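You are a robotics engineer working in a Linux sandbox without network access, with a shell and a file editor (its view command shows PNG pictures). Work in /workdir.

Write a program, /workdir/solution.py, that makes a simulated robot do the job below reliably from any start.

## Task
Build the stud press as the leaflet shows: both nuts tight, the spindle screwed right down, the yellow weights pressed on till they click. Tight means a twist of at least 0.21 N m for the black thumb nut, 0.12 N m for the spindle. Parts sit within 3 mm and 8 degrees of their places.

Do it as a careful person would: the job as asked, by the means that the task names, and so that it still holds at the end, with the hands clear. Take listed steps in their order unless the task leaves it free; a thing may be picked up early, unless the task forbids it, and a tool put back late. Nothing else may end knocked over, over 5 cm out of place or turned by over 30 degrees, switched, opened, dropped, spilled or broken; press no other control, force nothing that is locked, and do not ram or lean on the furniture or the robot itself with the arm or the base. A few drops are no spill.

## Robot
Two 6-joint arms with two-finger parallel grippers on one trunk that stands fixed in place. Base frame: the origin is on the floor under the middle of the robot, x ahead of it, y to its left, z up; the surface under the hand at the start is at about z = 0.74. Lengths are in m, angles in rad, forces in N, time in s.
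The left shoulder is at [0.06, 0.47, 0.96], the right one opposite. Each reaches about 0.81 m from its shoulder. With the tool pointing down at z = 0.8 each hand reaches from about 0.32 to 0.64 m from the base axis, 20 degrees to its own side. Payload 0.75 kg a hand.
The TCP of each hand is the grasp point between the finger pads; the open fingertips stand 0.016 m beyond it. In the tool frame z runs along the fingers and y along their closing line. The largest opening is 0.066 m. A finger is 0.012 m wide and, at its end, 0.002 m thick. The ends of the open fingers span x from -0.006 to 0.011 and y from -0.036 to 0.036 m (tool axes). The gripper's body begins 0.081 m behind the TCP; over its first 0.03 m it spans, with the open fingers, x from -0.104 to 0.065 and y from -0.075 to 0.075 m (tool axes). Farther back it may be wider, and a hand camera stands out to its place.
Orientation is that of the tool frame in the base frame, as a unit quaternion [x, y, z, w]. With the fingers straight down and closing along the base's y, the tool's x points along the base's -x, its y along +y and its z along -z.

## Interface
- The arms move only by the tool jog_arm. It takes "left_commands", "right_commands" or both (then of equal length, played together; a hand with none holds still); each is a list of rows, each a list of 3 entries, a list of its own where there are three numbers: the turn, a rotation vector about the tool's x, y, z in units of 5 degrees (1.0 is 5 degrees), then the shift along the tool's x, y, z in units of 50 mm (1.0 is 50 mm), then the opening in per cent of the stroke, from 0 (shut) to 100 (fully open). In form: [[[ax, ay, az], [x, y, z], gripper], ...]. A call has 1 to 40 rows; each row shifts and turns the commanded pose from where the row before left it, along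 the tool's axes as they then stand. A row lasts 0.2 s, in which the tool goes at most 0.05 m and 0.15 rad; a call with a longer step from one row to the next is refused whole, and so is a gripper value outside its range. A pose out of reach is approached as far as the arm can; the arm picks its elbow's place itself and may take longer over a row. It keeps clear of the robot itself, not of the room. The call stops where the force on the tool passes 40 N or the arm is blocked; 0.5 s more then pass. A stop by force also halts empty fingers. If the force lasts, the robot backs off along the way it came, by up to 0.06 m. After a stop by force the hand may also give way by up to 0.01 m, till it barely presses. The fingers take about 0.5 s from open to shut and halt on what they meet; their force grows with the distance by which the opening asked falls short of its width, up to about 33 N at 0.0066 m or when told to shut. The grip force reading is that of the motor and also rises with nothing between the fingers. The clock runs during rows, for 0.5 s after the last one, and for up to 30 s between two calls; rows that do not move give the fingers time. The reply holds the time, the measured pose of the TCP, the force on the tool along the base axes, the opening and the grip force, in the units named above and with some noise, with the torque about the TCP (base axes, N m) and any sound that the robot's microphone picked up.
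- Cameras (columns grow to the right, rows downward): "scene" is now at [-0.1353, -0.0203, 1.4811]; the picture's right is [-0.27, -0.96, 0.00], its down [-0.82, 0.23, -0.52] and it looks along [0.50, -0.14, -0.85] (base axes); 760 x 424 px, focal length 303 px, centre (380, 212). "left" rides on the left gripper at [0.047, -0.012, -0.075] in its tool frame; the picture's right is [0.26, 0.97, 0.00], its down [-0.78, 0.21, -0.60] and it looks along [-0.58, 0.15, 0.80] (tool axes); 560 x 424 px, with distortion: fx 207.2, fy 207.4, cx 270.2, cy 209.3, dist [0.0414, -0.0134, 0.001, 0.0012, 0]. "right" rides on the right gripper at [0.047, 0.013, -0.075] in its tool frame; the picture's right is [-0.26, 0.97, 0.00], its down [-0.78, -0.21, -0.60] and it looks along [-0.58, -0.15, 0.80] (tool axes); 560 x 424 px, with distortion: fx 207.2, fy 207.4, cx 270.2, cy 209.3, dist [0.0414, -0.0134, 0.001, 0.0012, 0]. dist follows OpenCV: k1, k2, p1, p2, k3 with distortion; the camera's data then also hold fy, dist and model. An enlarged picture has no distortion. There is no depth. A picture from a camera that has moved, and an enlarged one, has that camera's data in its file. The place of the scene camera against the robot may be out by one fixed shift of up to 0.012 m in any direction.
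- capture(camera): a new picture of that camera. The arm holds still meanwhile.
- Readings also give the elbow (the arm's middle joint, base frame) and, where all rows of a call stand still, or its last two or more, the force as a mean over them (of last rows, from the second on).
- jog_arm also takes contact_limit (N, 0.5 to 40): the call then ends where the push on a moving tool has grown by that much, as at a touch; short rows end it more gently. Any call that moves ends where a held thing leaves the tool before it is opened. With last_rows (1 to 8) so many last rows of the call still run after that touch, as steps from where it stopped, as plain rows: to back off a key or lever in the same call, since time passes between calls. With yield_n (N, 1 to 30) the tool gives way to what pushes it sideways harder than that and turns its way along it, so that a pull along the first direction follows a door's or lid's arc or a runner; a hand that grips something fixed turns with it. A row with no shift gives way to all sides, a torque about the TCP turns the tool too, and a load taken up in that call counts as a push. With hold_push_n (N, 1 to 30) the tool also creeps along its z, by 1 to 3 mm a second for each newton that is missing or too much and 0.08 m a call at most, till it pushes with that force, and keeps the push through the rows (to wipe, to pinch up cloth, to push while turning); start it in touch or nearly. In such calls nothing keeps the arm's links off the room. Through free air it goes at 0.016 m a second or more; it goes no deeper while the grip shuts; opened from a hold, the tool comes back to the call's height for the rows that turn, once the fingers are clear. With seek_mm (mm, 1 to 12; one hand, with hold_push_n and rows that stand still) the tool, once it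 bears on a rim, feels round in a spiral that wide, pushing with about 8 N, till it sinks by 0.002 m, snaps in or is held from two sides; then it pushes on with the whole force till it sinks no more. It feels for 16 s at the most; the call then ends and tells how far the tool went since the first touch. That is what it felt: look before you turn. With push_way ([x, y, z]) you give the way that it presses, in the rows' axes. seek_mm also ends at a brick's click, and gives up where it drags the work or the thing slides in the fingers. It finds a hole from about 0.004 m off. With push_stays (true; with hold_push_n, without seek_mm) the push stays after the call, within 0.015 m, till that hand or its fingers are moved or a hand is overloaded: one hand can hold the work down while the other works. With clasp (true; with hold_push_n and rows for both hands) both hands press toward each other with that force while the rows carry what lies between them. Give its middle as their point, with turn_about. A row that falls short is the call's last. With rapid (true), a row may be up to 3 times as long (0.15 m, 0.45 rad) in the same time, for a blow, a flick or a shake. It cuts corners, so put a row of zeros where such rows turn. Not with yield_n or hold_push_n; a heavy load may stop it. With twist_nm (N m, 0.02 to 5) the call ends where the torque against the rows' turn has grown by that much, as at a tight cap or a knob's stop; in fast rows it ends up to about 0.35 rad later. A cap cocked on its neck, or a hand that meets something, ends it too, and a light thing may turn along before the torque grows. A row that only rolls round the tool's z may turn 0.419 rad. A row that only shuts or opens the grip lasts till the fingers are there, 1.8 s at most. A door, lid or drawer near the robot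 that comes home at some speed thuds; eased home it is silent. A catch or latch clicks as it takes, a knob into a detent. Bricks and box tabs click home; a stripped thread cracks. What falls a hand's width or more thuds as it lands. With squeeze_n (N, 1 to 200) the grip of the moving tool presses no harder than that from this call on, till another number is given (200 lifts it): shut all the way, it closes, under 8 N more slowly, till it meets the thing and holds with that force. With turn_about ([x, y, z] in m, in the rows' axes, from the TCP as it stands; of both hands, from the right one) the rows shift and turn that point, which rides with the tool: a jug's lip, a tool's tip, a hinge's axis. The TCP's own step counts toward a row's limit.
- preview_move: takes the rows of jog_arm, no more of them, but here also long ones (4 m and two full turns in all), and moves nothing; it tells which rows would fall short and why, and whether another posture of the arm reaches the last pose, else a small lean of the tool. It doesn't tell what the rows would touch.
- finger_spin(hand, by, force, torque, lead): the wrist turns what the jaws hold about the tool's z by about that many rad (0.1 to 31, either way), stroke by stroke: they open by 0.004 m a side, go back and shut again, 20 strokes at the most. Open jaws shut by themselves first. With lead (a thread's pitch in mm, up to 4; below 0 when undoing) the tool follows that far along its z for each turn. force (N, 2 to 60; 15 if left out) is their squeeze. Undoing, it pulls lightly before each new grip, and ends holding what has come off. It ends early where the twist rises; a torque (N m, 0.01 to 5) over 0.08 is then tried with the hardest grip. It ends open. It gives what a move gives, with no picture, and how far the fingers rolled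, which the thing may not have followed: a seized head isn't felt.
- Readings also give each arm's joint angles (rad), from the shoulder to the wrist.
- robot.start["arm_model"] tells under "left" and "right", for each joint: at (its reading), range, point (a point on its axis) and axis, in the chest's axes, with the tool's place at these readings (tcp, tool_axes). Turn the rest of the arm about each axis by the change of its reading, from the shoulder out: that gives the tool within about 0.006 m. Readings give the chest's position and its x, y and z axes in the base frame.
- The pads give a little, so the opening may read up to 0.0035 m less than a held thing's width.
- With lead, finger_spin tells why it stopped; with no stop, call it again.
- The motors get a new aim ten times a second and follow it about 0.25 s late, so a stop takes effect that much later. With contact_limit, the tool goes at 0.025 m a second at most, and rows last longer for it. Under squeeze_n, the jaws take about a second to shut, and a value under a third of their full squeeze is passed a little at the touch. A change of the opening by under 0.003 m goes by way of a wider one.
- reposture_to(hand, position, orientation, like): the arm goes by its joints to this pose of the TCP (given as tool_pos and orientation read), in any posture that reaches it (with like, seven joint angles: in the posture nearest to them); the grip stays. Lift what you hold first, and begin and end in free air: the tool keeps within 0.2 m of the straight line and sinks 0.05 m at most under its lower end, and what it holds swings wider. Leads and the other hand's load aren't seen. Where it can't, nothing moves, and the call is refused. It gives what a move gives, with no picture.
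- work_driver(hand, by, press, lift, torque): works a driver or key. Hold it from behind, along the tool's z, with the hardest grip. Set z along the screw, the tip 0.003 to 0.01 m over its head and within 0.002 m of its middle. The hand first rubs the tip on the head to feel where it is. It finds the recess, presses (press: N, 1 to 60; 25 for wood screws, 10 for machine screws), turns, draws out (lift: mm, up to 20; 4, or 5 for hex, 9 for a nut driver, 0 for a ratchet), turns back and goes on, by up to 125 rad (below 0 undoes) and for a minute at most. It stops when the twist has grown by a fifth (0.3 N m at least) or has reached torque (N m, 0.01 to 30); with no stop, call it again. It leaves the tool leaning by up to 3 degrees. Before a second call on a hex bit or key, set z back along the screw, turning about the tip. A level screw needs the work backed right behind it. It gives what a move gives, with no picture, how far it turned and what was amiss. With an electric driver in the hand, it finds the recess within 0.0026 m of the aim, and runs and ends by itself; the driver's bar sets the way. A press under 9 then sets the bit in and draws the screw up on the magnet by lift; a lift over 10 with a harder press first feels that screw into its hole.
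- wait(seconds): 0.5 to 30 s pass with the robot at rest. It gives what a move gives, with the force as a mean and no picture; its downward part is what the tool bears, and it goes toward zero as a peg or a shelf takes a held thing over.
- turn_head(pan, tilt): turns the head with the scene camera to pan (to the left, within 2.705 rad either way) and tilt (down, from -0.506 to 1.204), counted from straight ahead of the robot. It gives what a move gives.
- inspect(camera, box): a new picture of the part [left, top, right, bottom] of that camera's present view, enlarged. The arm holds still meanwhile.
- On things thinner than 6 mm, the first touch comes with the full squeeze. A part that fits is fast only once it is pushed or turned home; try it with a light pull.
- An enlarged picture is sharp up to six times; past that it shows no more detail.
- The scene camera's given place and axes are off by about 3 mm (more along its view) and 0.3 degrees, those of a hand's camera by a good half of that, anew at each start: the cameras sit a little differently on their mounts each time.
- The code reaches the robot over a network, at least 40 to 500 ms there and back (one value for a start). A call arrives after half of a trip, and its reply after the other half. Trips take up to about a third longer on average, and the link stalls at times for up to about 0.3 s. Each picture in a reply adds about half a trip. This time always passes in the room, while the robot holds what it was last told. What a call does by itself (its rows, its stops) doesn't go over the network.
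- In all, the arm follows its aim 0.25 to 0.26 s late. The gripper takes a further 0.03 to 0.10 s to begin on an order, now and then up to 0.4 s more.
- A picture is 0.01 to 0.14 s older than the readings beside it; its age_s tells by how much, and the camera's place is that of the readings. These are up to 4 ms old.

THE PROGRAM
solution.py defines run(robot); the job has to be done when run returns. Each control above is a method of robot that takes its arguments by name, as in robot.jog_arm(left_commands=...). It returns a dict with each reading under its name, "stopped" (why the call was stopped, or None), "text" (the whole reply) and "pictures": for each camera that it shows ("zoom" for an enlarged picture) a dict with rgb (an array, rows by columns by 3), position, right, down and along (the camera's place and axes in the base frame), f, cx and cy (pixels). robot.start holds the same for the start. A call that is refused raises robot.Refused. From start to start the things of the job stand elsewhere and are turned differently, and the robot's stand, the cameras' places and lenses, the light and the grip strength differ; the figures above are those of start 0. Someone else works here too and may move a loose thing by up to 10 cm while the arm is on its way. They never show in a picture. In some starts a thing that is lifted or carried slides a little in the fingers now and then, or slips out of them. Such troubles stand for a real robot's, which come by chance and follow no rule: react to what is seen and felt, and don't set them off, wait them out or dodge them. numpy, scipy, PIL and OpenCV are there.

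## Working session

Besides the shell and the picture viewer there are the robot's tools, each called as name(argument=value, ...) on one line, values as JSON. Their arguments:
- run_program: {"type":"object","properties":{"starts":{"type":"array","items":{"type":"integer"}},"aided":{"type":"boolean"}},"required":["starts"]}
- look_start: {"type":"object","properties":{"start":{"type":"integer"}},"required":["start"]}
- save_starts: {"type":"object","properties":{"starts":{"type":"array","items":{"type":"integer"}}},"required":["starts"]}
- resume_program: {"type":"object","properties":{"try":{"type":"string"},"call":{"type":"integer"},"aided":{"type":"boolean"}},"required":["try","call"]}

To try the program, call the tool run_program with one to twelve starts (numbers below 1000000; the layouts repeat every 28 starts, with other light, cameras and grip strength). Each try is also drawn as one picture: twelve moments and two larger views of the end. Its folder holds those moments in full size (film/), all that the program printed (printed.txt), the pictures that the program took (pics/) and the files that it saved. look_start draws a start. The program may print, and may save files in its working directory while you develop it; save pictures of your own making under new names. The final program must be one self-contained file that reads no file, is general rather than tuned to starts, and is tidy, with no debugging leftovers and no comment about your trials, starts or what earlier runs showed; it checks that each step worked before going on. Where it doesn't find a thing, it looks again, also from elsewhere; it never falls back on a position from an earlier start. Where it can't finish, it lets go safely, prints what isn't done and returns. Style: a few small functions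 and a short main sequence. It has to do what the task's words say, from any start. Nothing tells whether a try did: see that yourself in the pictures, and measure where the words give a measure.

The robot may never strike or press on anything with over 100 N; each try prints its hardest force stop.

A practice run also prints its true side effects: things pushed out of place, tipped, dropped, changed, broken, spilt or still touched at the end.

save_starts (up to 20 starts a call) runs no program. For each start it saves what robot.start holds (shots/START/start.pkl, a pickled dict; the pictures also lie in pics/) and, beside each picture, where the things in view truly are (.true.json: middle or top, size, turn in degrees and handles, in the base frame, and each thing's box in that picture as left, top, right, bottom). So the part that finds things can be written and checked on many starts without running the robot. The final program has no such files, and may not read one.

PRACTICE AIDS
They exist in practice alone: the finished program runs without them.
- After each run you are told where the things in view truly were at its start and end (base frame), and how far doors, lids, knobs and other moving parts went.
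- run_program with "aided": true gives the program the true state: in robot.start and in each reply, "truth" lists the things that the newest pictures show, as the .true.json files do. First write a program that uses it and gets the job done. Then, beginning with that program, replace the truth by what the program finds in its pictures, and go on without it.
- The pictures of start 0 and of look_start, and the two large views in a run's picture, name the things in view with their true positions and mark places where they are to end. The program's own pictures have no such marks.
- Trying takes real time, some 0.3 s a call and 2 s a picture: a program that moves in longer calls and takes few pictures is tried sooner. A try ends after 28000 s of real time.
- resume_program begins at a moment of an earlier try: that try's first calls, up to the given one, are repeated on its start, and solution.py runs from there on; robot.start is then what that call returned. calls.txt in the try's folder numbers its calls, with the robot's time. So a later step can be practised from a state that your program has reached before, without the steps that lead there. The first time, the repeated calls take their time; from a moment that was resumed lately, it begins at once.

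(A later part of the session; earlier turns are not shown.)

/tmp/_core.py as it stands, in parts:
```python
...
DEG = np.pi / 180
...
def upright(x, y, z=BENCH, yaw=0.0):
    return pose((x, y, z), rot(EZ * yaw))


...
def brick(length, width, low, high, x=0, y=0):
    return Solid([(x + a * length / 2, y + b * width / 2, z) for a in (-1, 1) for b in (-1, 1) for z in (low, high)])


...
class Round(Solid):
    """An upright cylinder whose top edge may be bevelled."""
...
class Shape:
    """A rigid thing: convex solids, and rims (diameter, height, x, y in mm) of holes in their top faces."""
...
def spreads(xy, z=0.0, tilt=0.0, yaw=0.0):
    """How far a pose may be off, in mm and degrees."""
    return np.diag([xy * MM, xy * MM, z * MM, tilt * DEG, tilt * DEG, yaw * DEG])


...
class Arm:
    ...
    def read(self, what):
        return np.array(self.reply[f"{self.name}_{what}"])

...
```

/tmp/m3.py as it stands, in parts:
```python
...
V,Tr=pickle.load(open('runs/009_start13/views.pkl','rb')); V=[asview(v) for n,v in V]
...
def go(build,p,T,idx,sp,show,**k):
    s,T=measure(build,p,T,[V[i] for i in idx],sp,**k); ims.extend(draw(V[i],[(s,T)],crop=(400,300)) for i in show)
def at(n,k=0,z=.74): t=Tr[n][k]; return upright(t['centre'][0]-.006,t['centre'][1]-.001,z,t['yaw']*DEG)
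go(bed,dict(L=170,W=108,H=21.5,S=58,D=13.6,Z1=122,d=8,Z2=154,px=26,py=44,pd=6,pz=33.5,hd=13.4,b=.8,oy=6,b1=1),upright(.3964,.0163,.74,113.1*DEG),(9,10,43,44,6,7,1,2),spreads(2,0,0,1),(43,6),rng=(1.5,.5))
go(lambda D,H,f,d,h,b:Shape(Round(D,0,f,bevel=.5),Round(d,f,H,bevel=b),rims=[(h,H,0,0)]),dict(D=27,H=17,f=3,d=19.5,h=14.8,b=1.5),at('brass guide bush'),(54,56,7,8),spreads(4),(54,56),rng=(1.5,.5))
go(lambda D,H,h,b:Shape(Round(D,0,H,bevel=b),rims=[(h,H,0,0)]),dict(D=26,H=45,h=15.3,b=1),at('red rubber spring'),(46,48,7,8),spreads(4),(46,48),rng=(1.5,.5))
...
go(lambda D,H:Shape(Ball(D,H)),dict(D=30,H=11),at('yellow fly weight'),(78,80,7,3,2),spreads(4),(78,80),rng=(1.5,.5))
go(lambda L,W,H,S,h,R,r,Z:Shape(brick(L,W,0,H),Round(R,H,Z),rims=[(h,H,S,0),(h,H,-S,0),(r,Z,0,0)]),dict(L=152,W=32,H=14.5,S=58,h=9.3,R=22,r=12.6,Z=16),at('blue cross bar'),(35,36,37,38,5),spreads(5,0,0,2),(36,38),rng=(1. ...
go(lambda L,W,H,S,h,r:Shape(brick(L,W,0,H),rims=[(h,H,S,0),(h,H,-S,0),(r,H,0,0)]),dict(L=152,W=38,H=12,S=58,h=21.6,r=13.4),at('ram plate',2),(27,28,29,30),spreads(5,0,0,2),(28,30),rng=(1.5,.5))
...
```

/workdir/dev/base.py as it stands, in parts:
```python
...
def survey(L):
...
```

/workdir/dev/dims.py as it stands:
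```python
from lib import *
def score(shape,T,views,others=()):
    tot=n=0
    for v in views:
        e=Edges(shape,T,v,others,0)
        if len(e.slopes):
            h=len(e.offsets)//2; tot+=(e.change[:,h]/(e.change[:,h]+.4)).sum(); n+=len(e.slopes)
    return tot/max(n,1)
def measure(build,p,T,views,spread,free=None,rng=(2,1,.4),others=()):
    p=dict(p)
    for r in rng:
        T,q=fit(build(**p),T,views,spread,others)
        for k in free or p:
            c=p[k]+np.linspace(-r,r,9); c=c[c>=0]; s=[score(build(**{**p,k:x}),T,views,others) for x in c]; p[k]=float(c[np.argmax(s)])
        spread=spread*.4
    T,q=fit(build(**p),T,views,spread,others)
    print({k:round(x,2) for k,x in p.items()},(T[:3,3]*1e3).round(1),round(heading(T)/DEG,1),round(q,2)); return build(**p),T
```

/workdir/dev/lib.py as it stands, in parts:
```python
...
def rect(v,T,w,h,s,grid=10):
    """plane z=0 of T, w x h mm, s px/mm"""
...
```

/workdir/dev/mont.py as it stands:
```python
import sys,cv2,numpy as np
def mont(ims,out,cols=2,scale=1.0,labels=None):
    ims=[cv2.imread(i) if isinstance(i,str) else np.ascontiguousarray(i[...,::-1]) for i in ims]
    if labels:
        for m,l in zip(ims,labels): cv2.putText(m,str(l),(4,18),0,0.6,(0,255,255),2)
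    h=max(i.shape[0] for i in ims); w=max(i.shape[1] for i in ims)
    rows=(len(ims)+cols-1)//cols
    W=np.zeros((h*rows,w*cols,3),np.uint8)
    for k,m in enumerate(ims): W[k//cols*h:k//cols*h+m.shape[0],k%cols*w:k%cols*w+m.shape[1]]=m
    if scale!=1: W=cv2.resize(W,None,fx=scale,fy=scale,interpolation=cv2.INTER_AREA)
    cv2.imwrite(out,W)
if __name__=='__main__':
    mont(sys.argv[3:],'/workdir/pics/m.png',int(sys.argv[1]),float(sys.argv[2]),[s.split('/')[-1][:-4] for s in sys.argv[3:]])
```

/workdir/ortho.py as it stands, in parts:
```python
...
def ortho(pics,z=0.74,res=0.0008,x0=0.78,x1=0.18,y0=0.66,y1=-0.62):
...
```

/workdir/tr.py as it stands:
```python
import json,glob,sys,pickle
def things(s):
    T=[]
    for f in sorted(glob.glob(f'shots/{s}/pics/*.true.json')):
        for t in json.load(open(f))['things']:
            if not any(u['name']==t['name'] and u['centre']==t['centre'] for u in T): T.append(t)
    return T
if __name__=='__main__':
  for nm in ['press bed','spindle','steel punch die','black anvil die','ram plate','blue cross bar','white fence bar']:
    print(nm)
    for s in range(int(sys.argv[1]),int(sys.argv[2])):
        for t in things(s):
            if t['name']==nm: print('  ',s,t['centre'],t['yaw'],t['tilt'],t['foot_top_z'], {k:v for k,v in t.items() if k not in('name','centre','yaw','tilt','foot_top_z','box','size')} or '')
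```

View /workdir/pics/m.png

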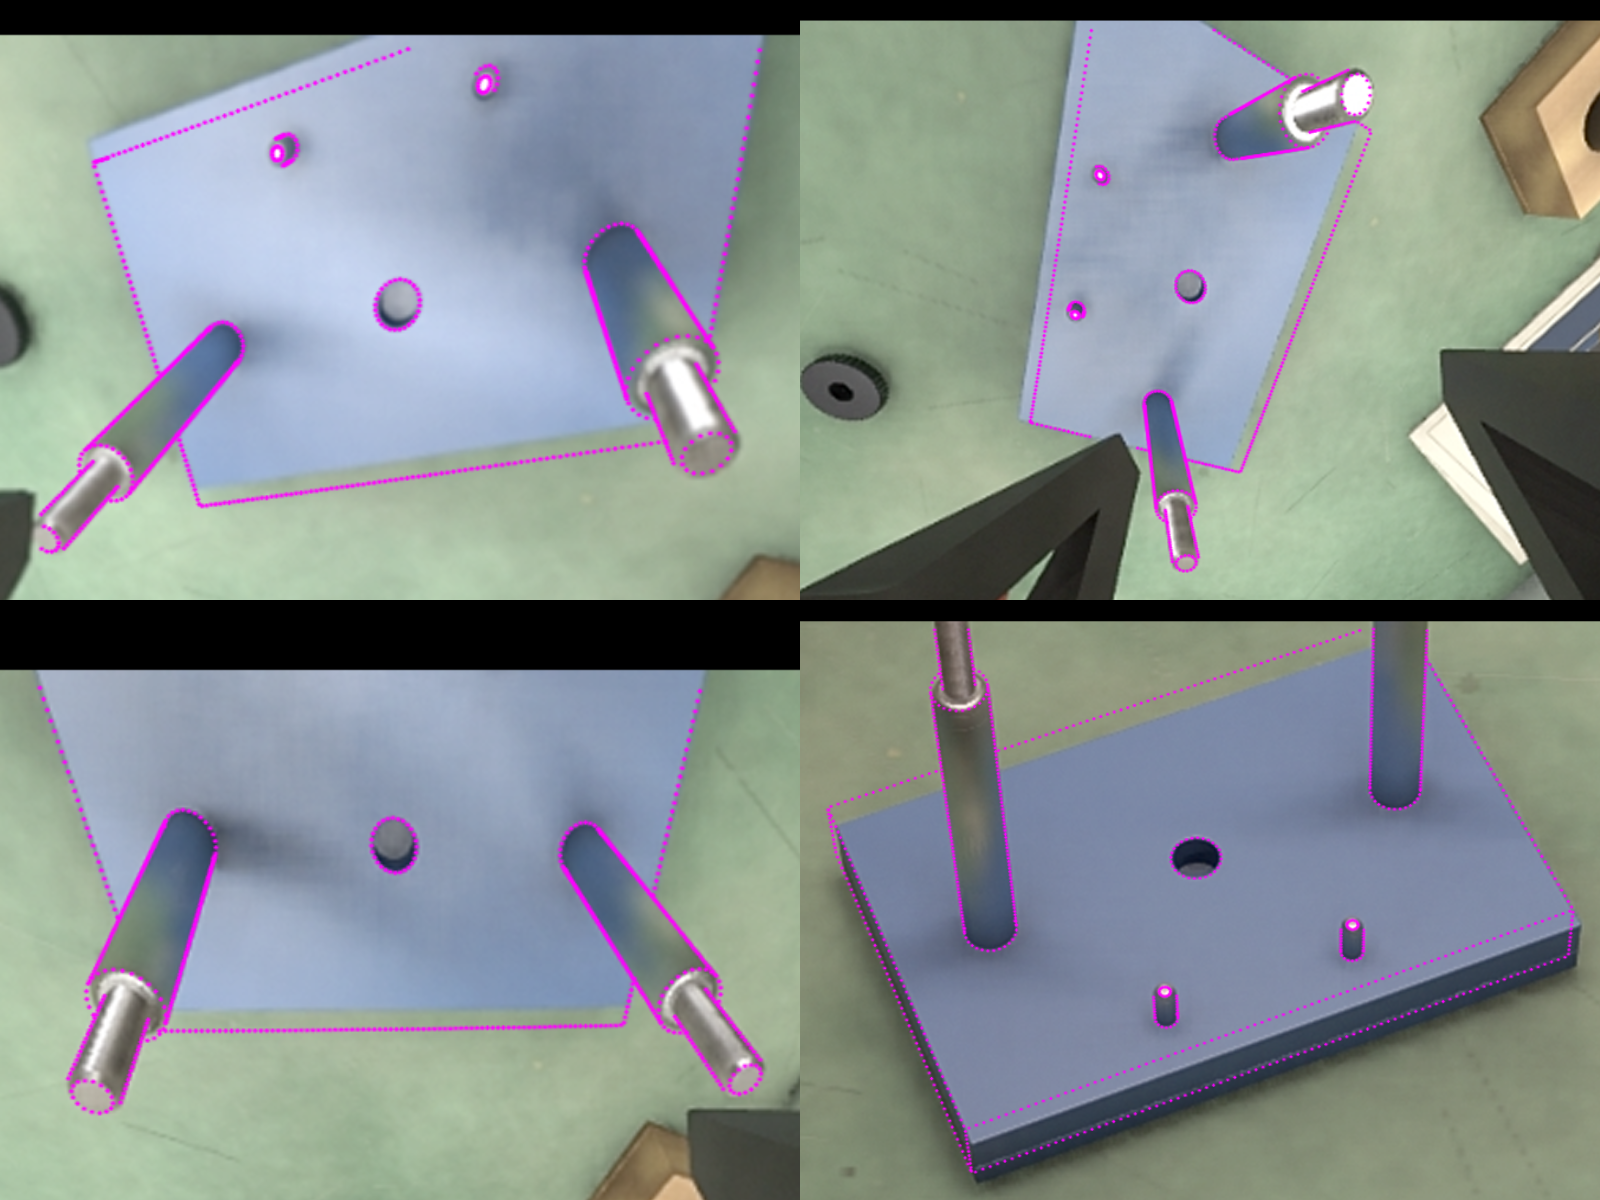

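```bash
cd /workdir && python3 - <<'E'
s=open('/tmp/m3.py').read().split('\n')
s=[l for l in s if not l.startswith(('go(bed','go(lambda D','mont'))]
s='\n'.join(s).replace("Round(R,H,Z)","Round(R,H-4,Z,sunk=True)")
s+='''
def spin(L,W,z0,z1,S,pz,pd,D,h0,h1,d,b): return Shape(brick(L,W,z0,z1),Round(D,h0,h1,bevel=b),Round(d,0,h0,sunk=True),*[Round(pd,z1,pz,s*S,bevel=1.5) for s in(-1,1)])
go(spin,dict(L=116,W=12,z0=63,z1=70,S=48,pz=83,pd=6,D=22,h0=57,h1=77,d=12,b=1),at('spindle',0,.746),(39,40,41,42,0,1,5),spreads(4,0,0,2),(40,42,0,5),rng=(4,2,.6))
go(lambda D,H,z,b:Shape(Round(D,z,H,bevel=b)),dict(D=24,H=25,z=9,b=1),at('black anvil die',0,.771),(12,14,1),spreads(4),(12,1),rng=(3,1,.4))
ims+=[rect(V[i],upright(.481,.27,.78,-90*DEG),240,180,400/240) for i in (11,13,39,41)]
mont(ims,'pics/m.png',4)
'''
open('/tmp/m4.py','w').write(s)
E
time ./py /tmp/m4.py 2>&1 | tail -8
```

```text
{'L': 151.62, 'W': 31.62, 'H': 13.62, 'S': 58.0, 'h': 9.18, 'R': 20.88, 'r': 12.72, 'Z': 16.0} [344.  284.5 740. ] -88.8 0.55
{'L': 151.12, 'W': 37.5, 'H': 12.0, 'S': 57.75, 'h': 21.35, 'r': 13.03} [351.  410.7 740. ] -4.9 0.6
{'L': 83.75, 'W': 17.88, 'H': 15.38, 'S': 26.0, 'h': 7.42} [267.   93.9 740. ] 97.7 0.6
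{'L': 114.5, 'W': 12.15, 'z0': 64.15, 'z1': 70.65, 'S': 48.0, 'pz': 81.5, 'pd': 5.85, 'D': 21.15, 'h0': 56.5, 'h1': 74.15, 'd': 12.5, 'b': 0.85} [480.8 330.2 746. ] 0.0 0.48
{'D': 23.9, 'H': 25.0, 'z': 11.15, 'b': 1.0} [481.1 190.9 771. ] -90.0 0.53
real	0m14.683s
user	0m16.444s
sys	0m0.304s
```

View /workdir/pics/m.png

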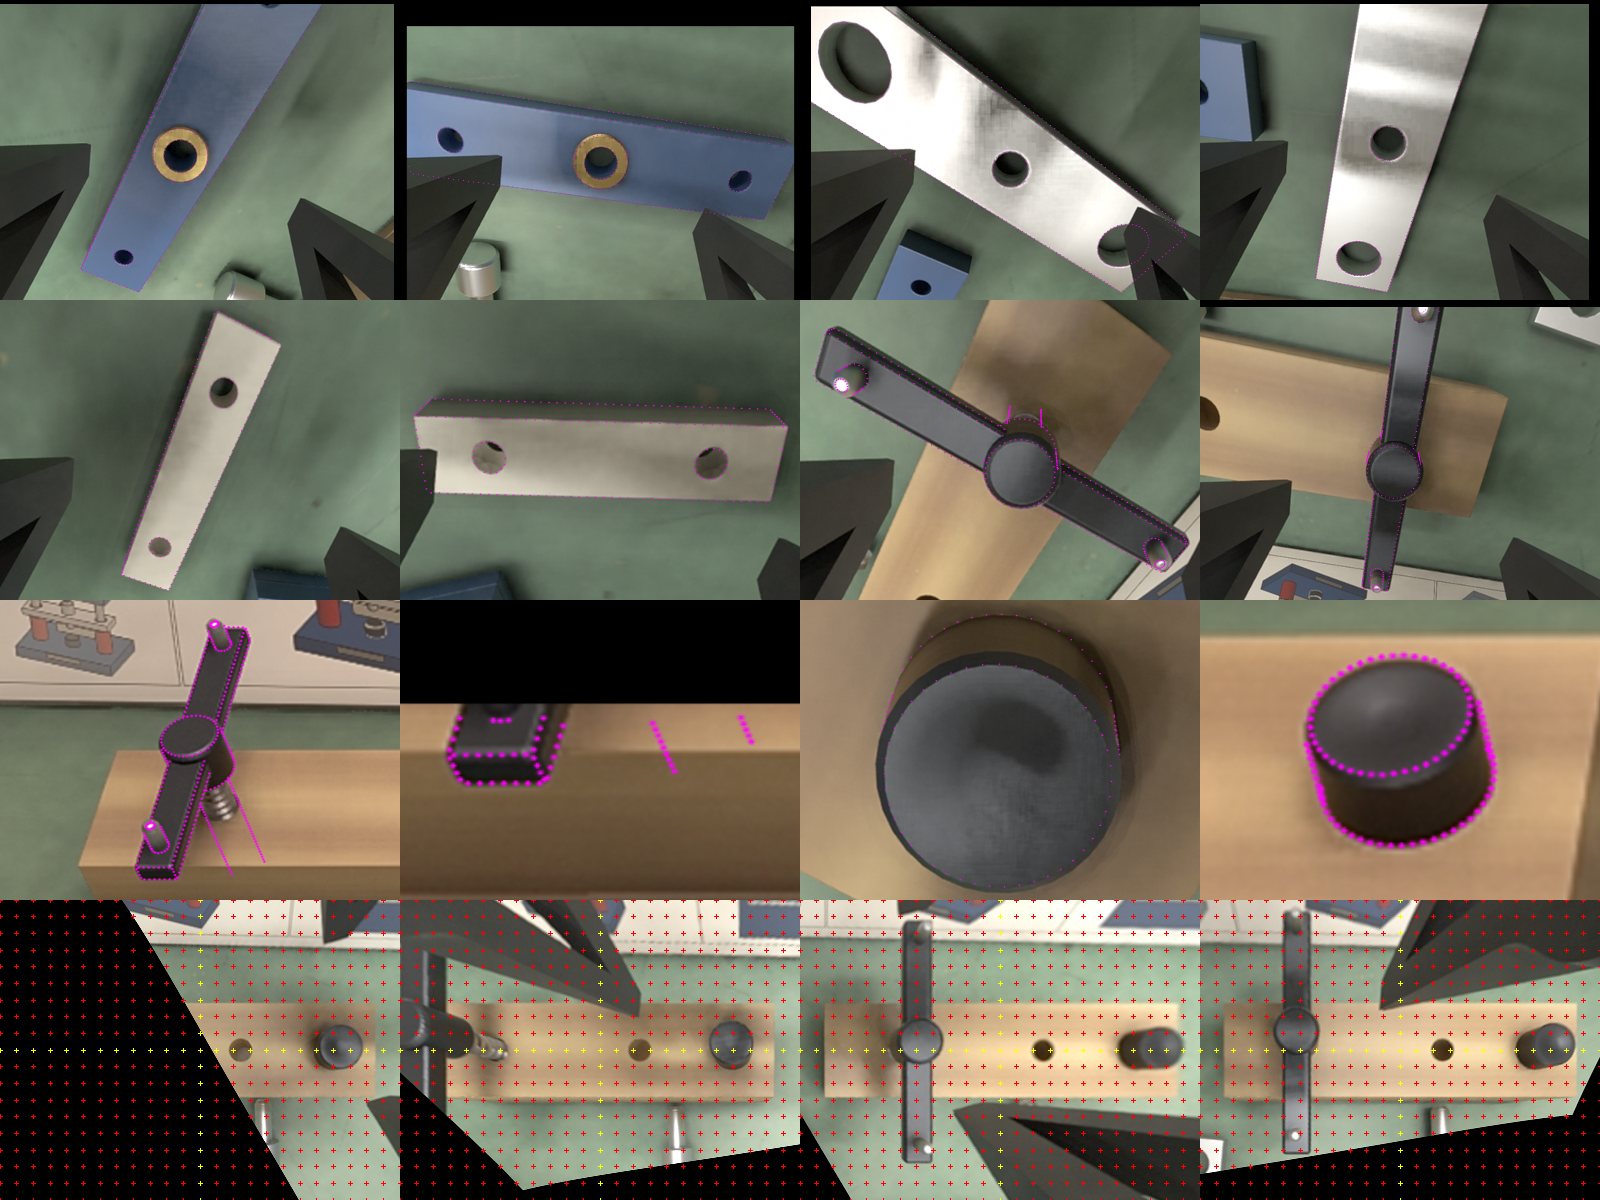

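```bash
cd /workdir && cat ortho.py | head -30; cat > /tmp/m5.py <<'E'
import pickle,glob
d=pickle.load(open('runs/004_start0/survey.pkl','rb'))
print(type(d),len(d))
x=d[0] if isinstance(d,(list,tuple)) else d
print(type(x), x.keys() if hasattr(x,'keys') else len(x))
E
./py /tmp/m5.py; python3 tr.py 0 14 | sed -n 1,46p
```

```text
import numpy as np, pickle, cv2, sys, glob
def ortho(pics,z=0.74,res=0.0008,x0=0.78,x1=0.18,y0=0.66,y1=-0.62):
    xs=np.arange(x0,x1,-res); ys=np.arange(y0,y1,-res)
    X,Y=np.meshgrid(xs,ys,indexing='ij')
    P=np.stack([X,Y,np.full_like(X,z)],-1)
    out=np.zeros(X.shape+(3,),np.uint8)
    for c in pics:
        d=P-c['position']; w=d@c['along']
        u=(c['cx']+c['f']*(d@c['right'])/w).astype(np.float32); v=(c['cy']+c['f']*(d@c['down'])/w).astype(np.float32)
        h,wd=c['rgb'].shape[:2]
        ok=(u>=0)&(u<=wd-1)&(v>=0)&(v<=h-1)
        im=cv2.remap(c['rgb'],u,v,cv2.INTER_LINEAR)
        out[ok]=im[ok]
    return out
if __name__=='__main__':
    ims=[]
    for d in sys.argv[1:]:
        o=pickle.load(open(d+'/survey.pkl','rb'))
        pics=[list(r['pictures'].values())[0] for r in o]
        ims.append(ortho(pics))
    cv2.imwrite('pics/o.png',np.vstack(ims)[...,::-1])
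<class 'list'> 9
<class 'dict'> dict_keys(['stopped', 'text', 'taken', 'truth', 'pictures'])
press bed
   0 [0.5, -0.135, 0.817] -175.0 0 [0.74, 0.894] 
   1 [0.468, 0.15, 0.817] -88.0 0 [0.74, 0.894] 
   2 [0.462, -0.124, 0.817] -79.0 0 [0.74, 0.894] 
   3 [0.462, 0.0, 0.817] -84.0 0 [0.74, 0.894] 
   4 [0.522, 0.143, 0.817] -82.0 0 [0.74, 0.894] 
   5 [0.338, -0.121, 0.817] -106.0 0 [0.74, 0.894] 
   6 [0.462, 0.045, 0.817] -81.0 0 [0.74, 0.894] 
   7 [0.436, -0.108, 0.817] -109.0 0 [0.74, 0.894] 
   8 [0.422, -0.034, 0.817] -71.0 0 [0.74, 0.894] 
   9 [0.5, 0.026, 0.817] 85.0 0 [0.74, 0.894] 
   10 [0.511, -0.008, 0.817] -76.0 0 [0.74, 0.894] 
   11 [0.568, -0.11, 0.817] 174.0 0 [0.74, 0.894] 
   12 [0.422, -0.037, 0.817] 70.0 0 [0.74, 0.894] 
   13 [0.397, 0.015, 0.817] 113.0 0 [0.74, 0.894] 
spindle
   0 [0.505, 0.35, 0.751] -57.0 90 [0.74, 0.762] 
   1 [0.526, 0.487, 0.751] -94.0 90 [0.736, 0.766] 
   2 [0.476, 0.314, 0.751] 27.0 90 [0.736, 0.766] 
   3 [0.424, 0.35, 0.751] -175.0 90 [0.74, 0.762] 
   4 [0.557, 0.54, 0.751] -41.0 90 [0.736, 0.766] 
   5 [0.443, 0.244, 0.781] -86.0 0 [0.74, 0.823] 
   6 [0.444, 0.24, 0.761] -51.0 67 [0.712, 0.809] 
   7 [0.521, 0.301, 0.751] -3.0 90 [0.736, 0.766] 
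   8 [0.57, 0.291, 0.751] -68.0 90 [0.736, 0.766] 
   9 [0.466, 0.4, 0.751] -106.0 90 [0.74, 0.762] 
   10 [0.596, 0.342, 0.751] -138.0 90 [0.736, 0.766] 
   11 [0.565, 0.344, 0.751] 91.0 90 [0.74, 0.762] 
   12 [0.49, 0.385, 0.751] -20.0 90 [0.736, 0.766] 
   13 [0.487, 0.333, 0.787] 0.0 0 [0.746, 0.829] 
steel punch die
   0 [0.499, 0.249, 0.751] -85.0 90 [0.738, 0.764] 
   1 [0.332, 0.162, 0.765] 101.0 0 [0.74, 0.789] 
   2 [0.455, 0.051, 0.765] 58.0 0 [0.74, 0.789] 
   3 [0.265, 0.133, 0.777] 74.0 0 [0.752, 0.802] 
   4 [0.626, 0.028, 0.765] 142.0 0 [0.74, 0.789] 
   5 [0.475, 0.016, 0.751] -123.0 90 [0.738, 0.764] 
   6 [0.325, 0.26, 0.765] -10.0 0 [0.74, 0.789] 
   7 [0.446, 0.092, 0.765] 14.0 0 [0.74, 0.789] 
   8 [0.445, 0.314, 0.765] 166.0 0 [0.74, 0.789] 
   9 [0.457, 0.271, 0.765] 107.0 0 [0.74, 0.789] 
   10 [0.32, 0.192, 0.765] 75.0 0 [0.74, 0.789] 
   11 [0.319, 0.255, 0.765] 168.0 0 [0.74, 0.789] 
   12 [0.411, 0.182, 0.765] 89.0 0 [0.74, 0.789] 
   13 [0.43, 0.234, 0.751] -88.0 90 [0.736, 0.766] 
black anvil die
```

```bash
cd /workdir && cat > /tmp/m5.py <<'E'
from lib import *
from ortho import ortho
ims=[]
for s in range(14):
    o=pickle.load(open(glob.glob(f'runs/00[45]_start{s}/survey.pkl')[0],'rb'))
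    pics=[list(r['pictures'].values())[0] for r in o]
    im=ortho(pics,z=.75,res=.00105,x0=.72,x1=.27,y0=.63,y1=.10); ims.append(im)
mont(ims[:8],'pics/m.png',4,0.95,list(range(8))); mont(ims[8:],'pics/o.png',3,1,list(range(8,14)))
E
./py /tmp/m5.py
```

```text
(no output)
```

View /workdir/pics/m.png

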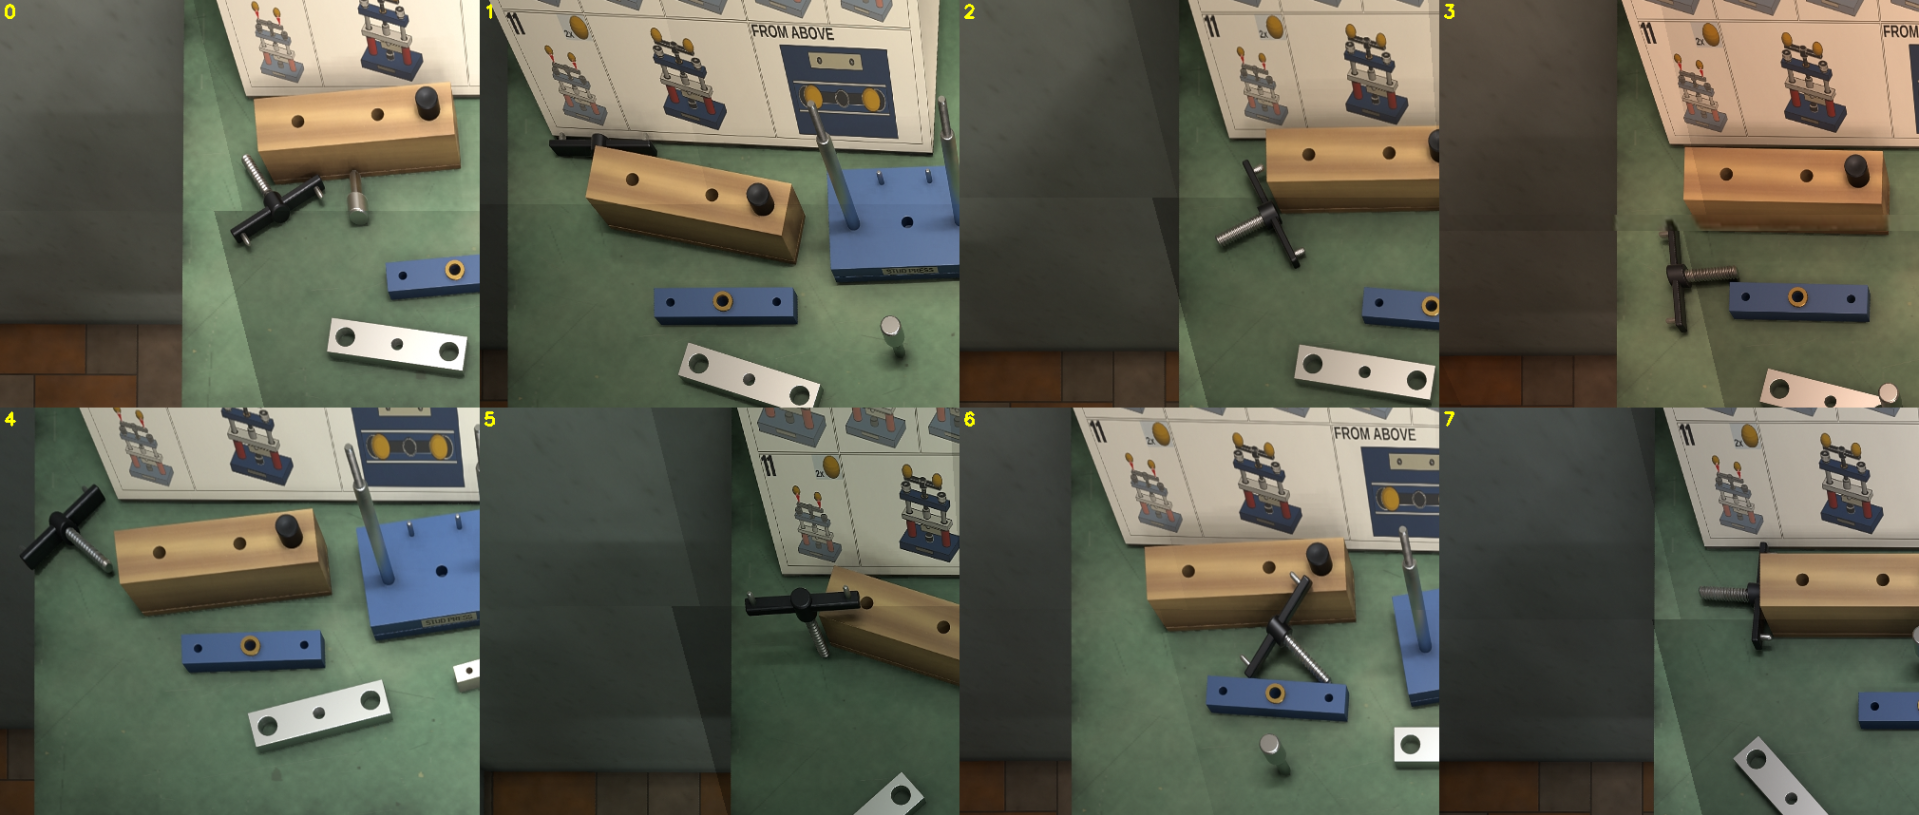

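View /workdir/pics/o.png

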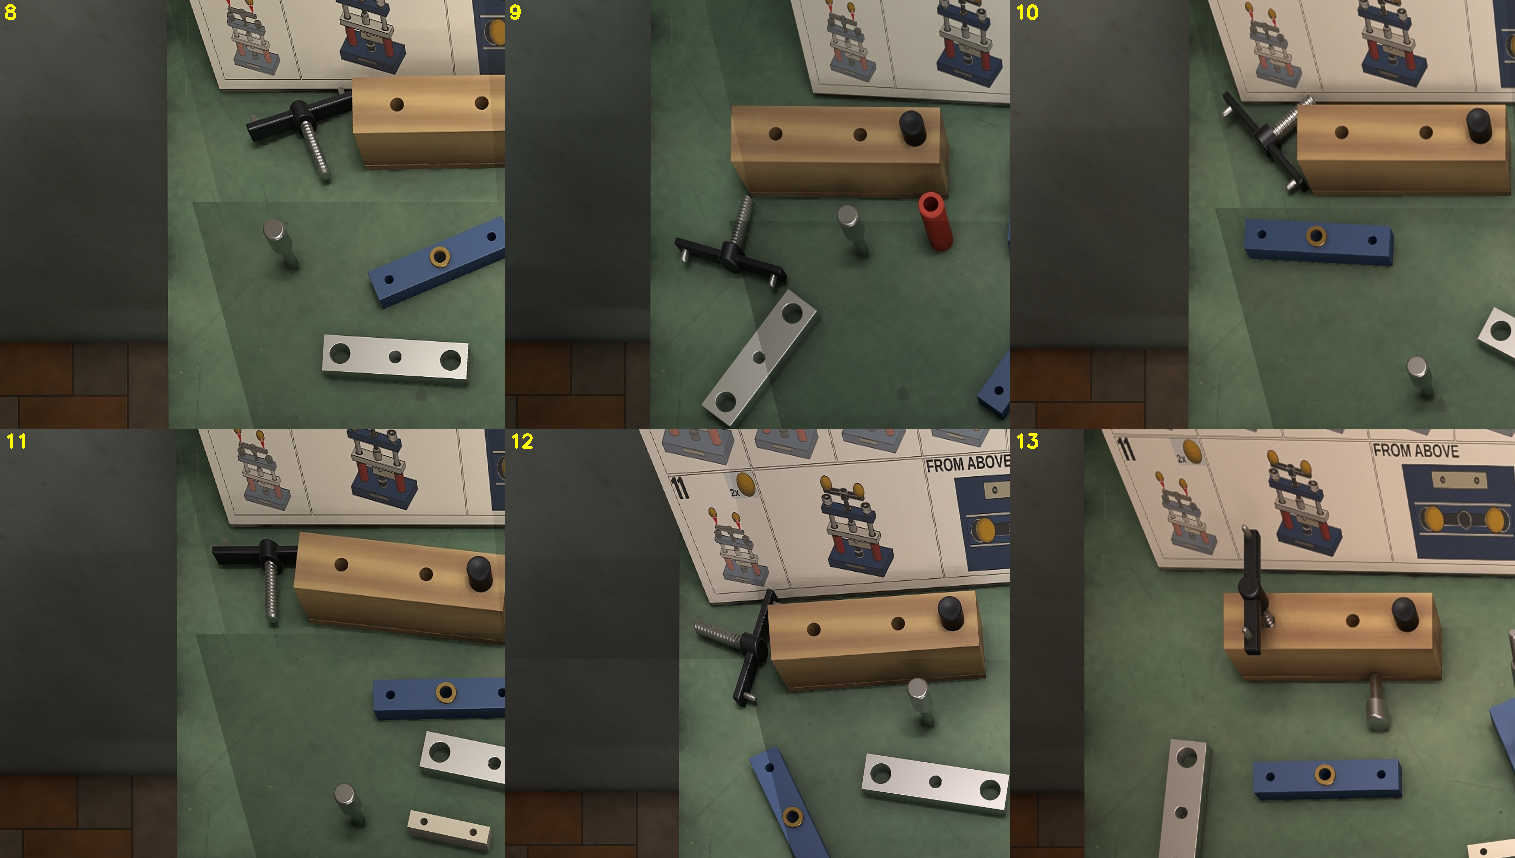

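```bash
cd /workdir && ls runs/008_start2 runs/008_start2/pics | head -30; cat > /tmp/g1.py <<'E'
from lib import *
log=pickle.load(open('runs/008_start2/log.pkl','rb'))
ims=[];lab=[]
for k,(n,kw,r) in enumerate(log):
    if 'left_finger_gap' in r: g=(r['left_finger_gap'],r['right_finger_gap'])
    for c,p in r.get('pictures',{}).items(): print(k,n,kw if n!='start' else '',c,g); ims.append(p['rgb']); lab.append(f'{k} {c}')
mont([(255*(i/255.)**.55).astype(np.uint8) for i in ims[3:]],'pics/m.png',3,.8,lab[3:])
E
./py /tmp/g1.py
```

```text
runs/008_start2:
calls.txt
film
film.png
log.pkl
pics
printed.txt
solution.py

runs/008_start2/pics:
000_left.json
000_left.png
000_right.json
000_right.png
000_scene.json
000_scene.png
005_scene.json
005_scene.png
006_zoom.json
006_zoom.png
007_zoom.json
007_zoom.png
008_zoom.json
008_zoom.png
009_zoom.json
009_zoom.png
010_zoom.json
010_zoom.png
011_zoom.json
011_zoom.png
0 start  scene (0.066, 0.0662)
0 start  right (0.066, 0.0662)
0 start  left (0.066, 0.0662)
4 capture {'camera': 'scene'} scene (0.066, 0.0662)
5 inspect {'camera': 'scene', 'box': [190, 143, 318, 215]} zoom (0.066, 0.0662)
6 inspect {'camera': 'scene', 'box': [271, 143, 399, 215]} zoom (0.066, 0.0662)
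7 inspect {'camera': 'scene', 'box': [353, 143, 481, 215]} zoom (0.066, 0.0662)
8 inspect {'camera': 'scene', 'box': [434, 143, 562, 215]} zoom (0.066, 0.0662)
9 inspect {'camera': 'scene', 'box': [166, 203, 294, 275]} zoom (0.066, 0.0662)
10 inspect {'camera': 'scene', 'box': [263, 203, 391, 275]} zoom (0.066, 0.0662)
11 inspect {'camera': 'scene', 'box': [360, 203, 488, 275]} zoom (0.066, 0.0662)
12 inspect {'camera': 'scene', 'box': [456, 203, 584, 275]} zoom (0.066, 0.0662)
15 capture {'camera': 'scene'} scene (0.066, 0.0662)
16 inspect {'camera': 'scene', 'box': [254, 59, 554, 227]} zoom (0.066, 0.0662)
19 capture {'camera': 'scene'} scene (0.066, 0.0662)
20 inspect {'camera': 'scene', 'box': [254, 59, 554, 227]} zoom (0.066, 0.0662)
23 capture {'camera': 'scene'} scene (0.066, 0.0662)
24 inspect {'camera': 'scene', 'box': [254, 59, 554, 227]} zoom (0.066, 0.0662)
27 capture {'camera': 'scene'} scene (0.066, 0.0662)
28 inspect {'camera': 'scene', 'box': [254, 59, 554, 227]} zoom (0.066, 0.0662)
31 capture {'camera': 'scene'} scene (0.066, 0.0662)
32 inspect {'camera': 'scene', 'box': [255, 95, 555, 263]} zoom (0.066, 0.0662)
35 capture {'camera': 'scene'} scene (0.066, 0.0662)
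36 inspect {'camera': 'scene', 'box': [255, 95, 555, 263]} zoom (0.066, 0.0662)
39 capture {'camera': 'scene'} scene (0.066, 0.0662)
40 inspect {'camera': 'scene', 'box': [255, 95, 555, 263]} zoom (0.066, 0.0662)
43 capture {'camera': 'scene'} scene (0.066, 0.0662)
44 inspect {'camera': 'scene', 'box': [254, 59, 554, 227]} zoom (0.066, 0.0662)
```

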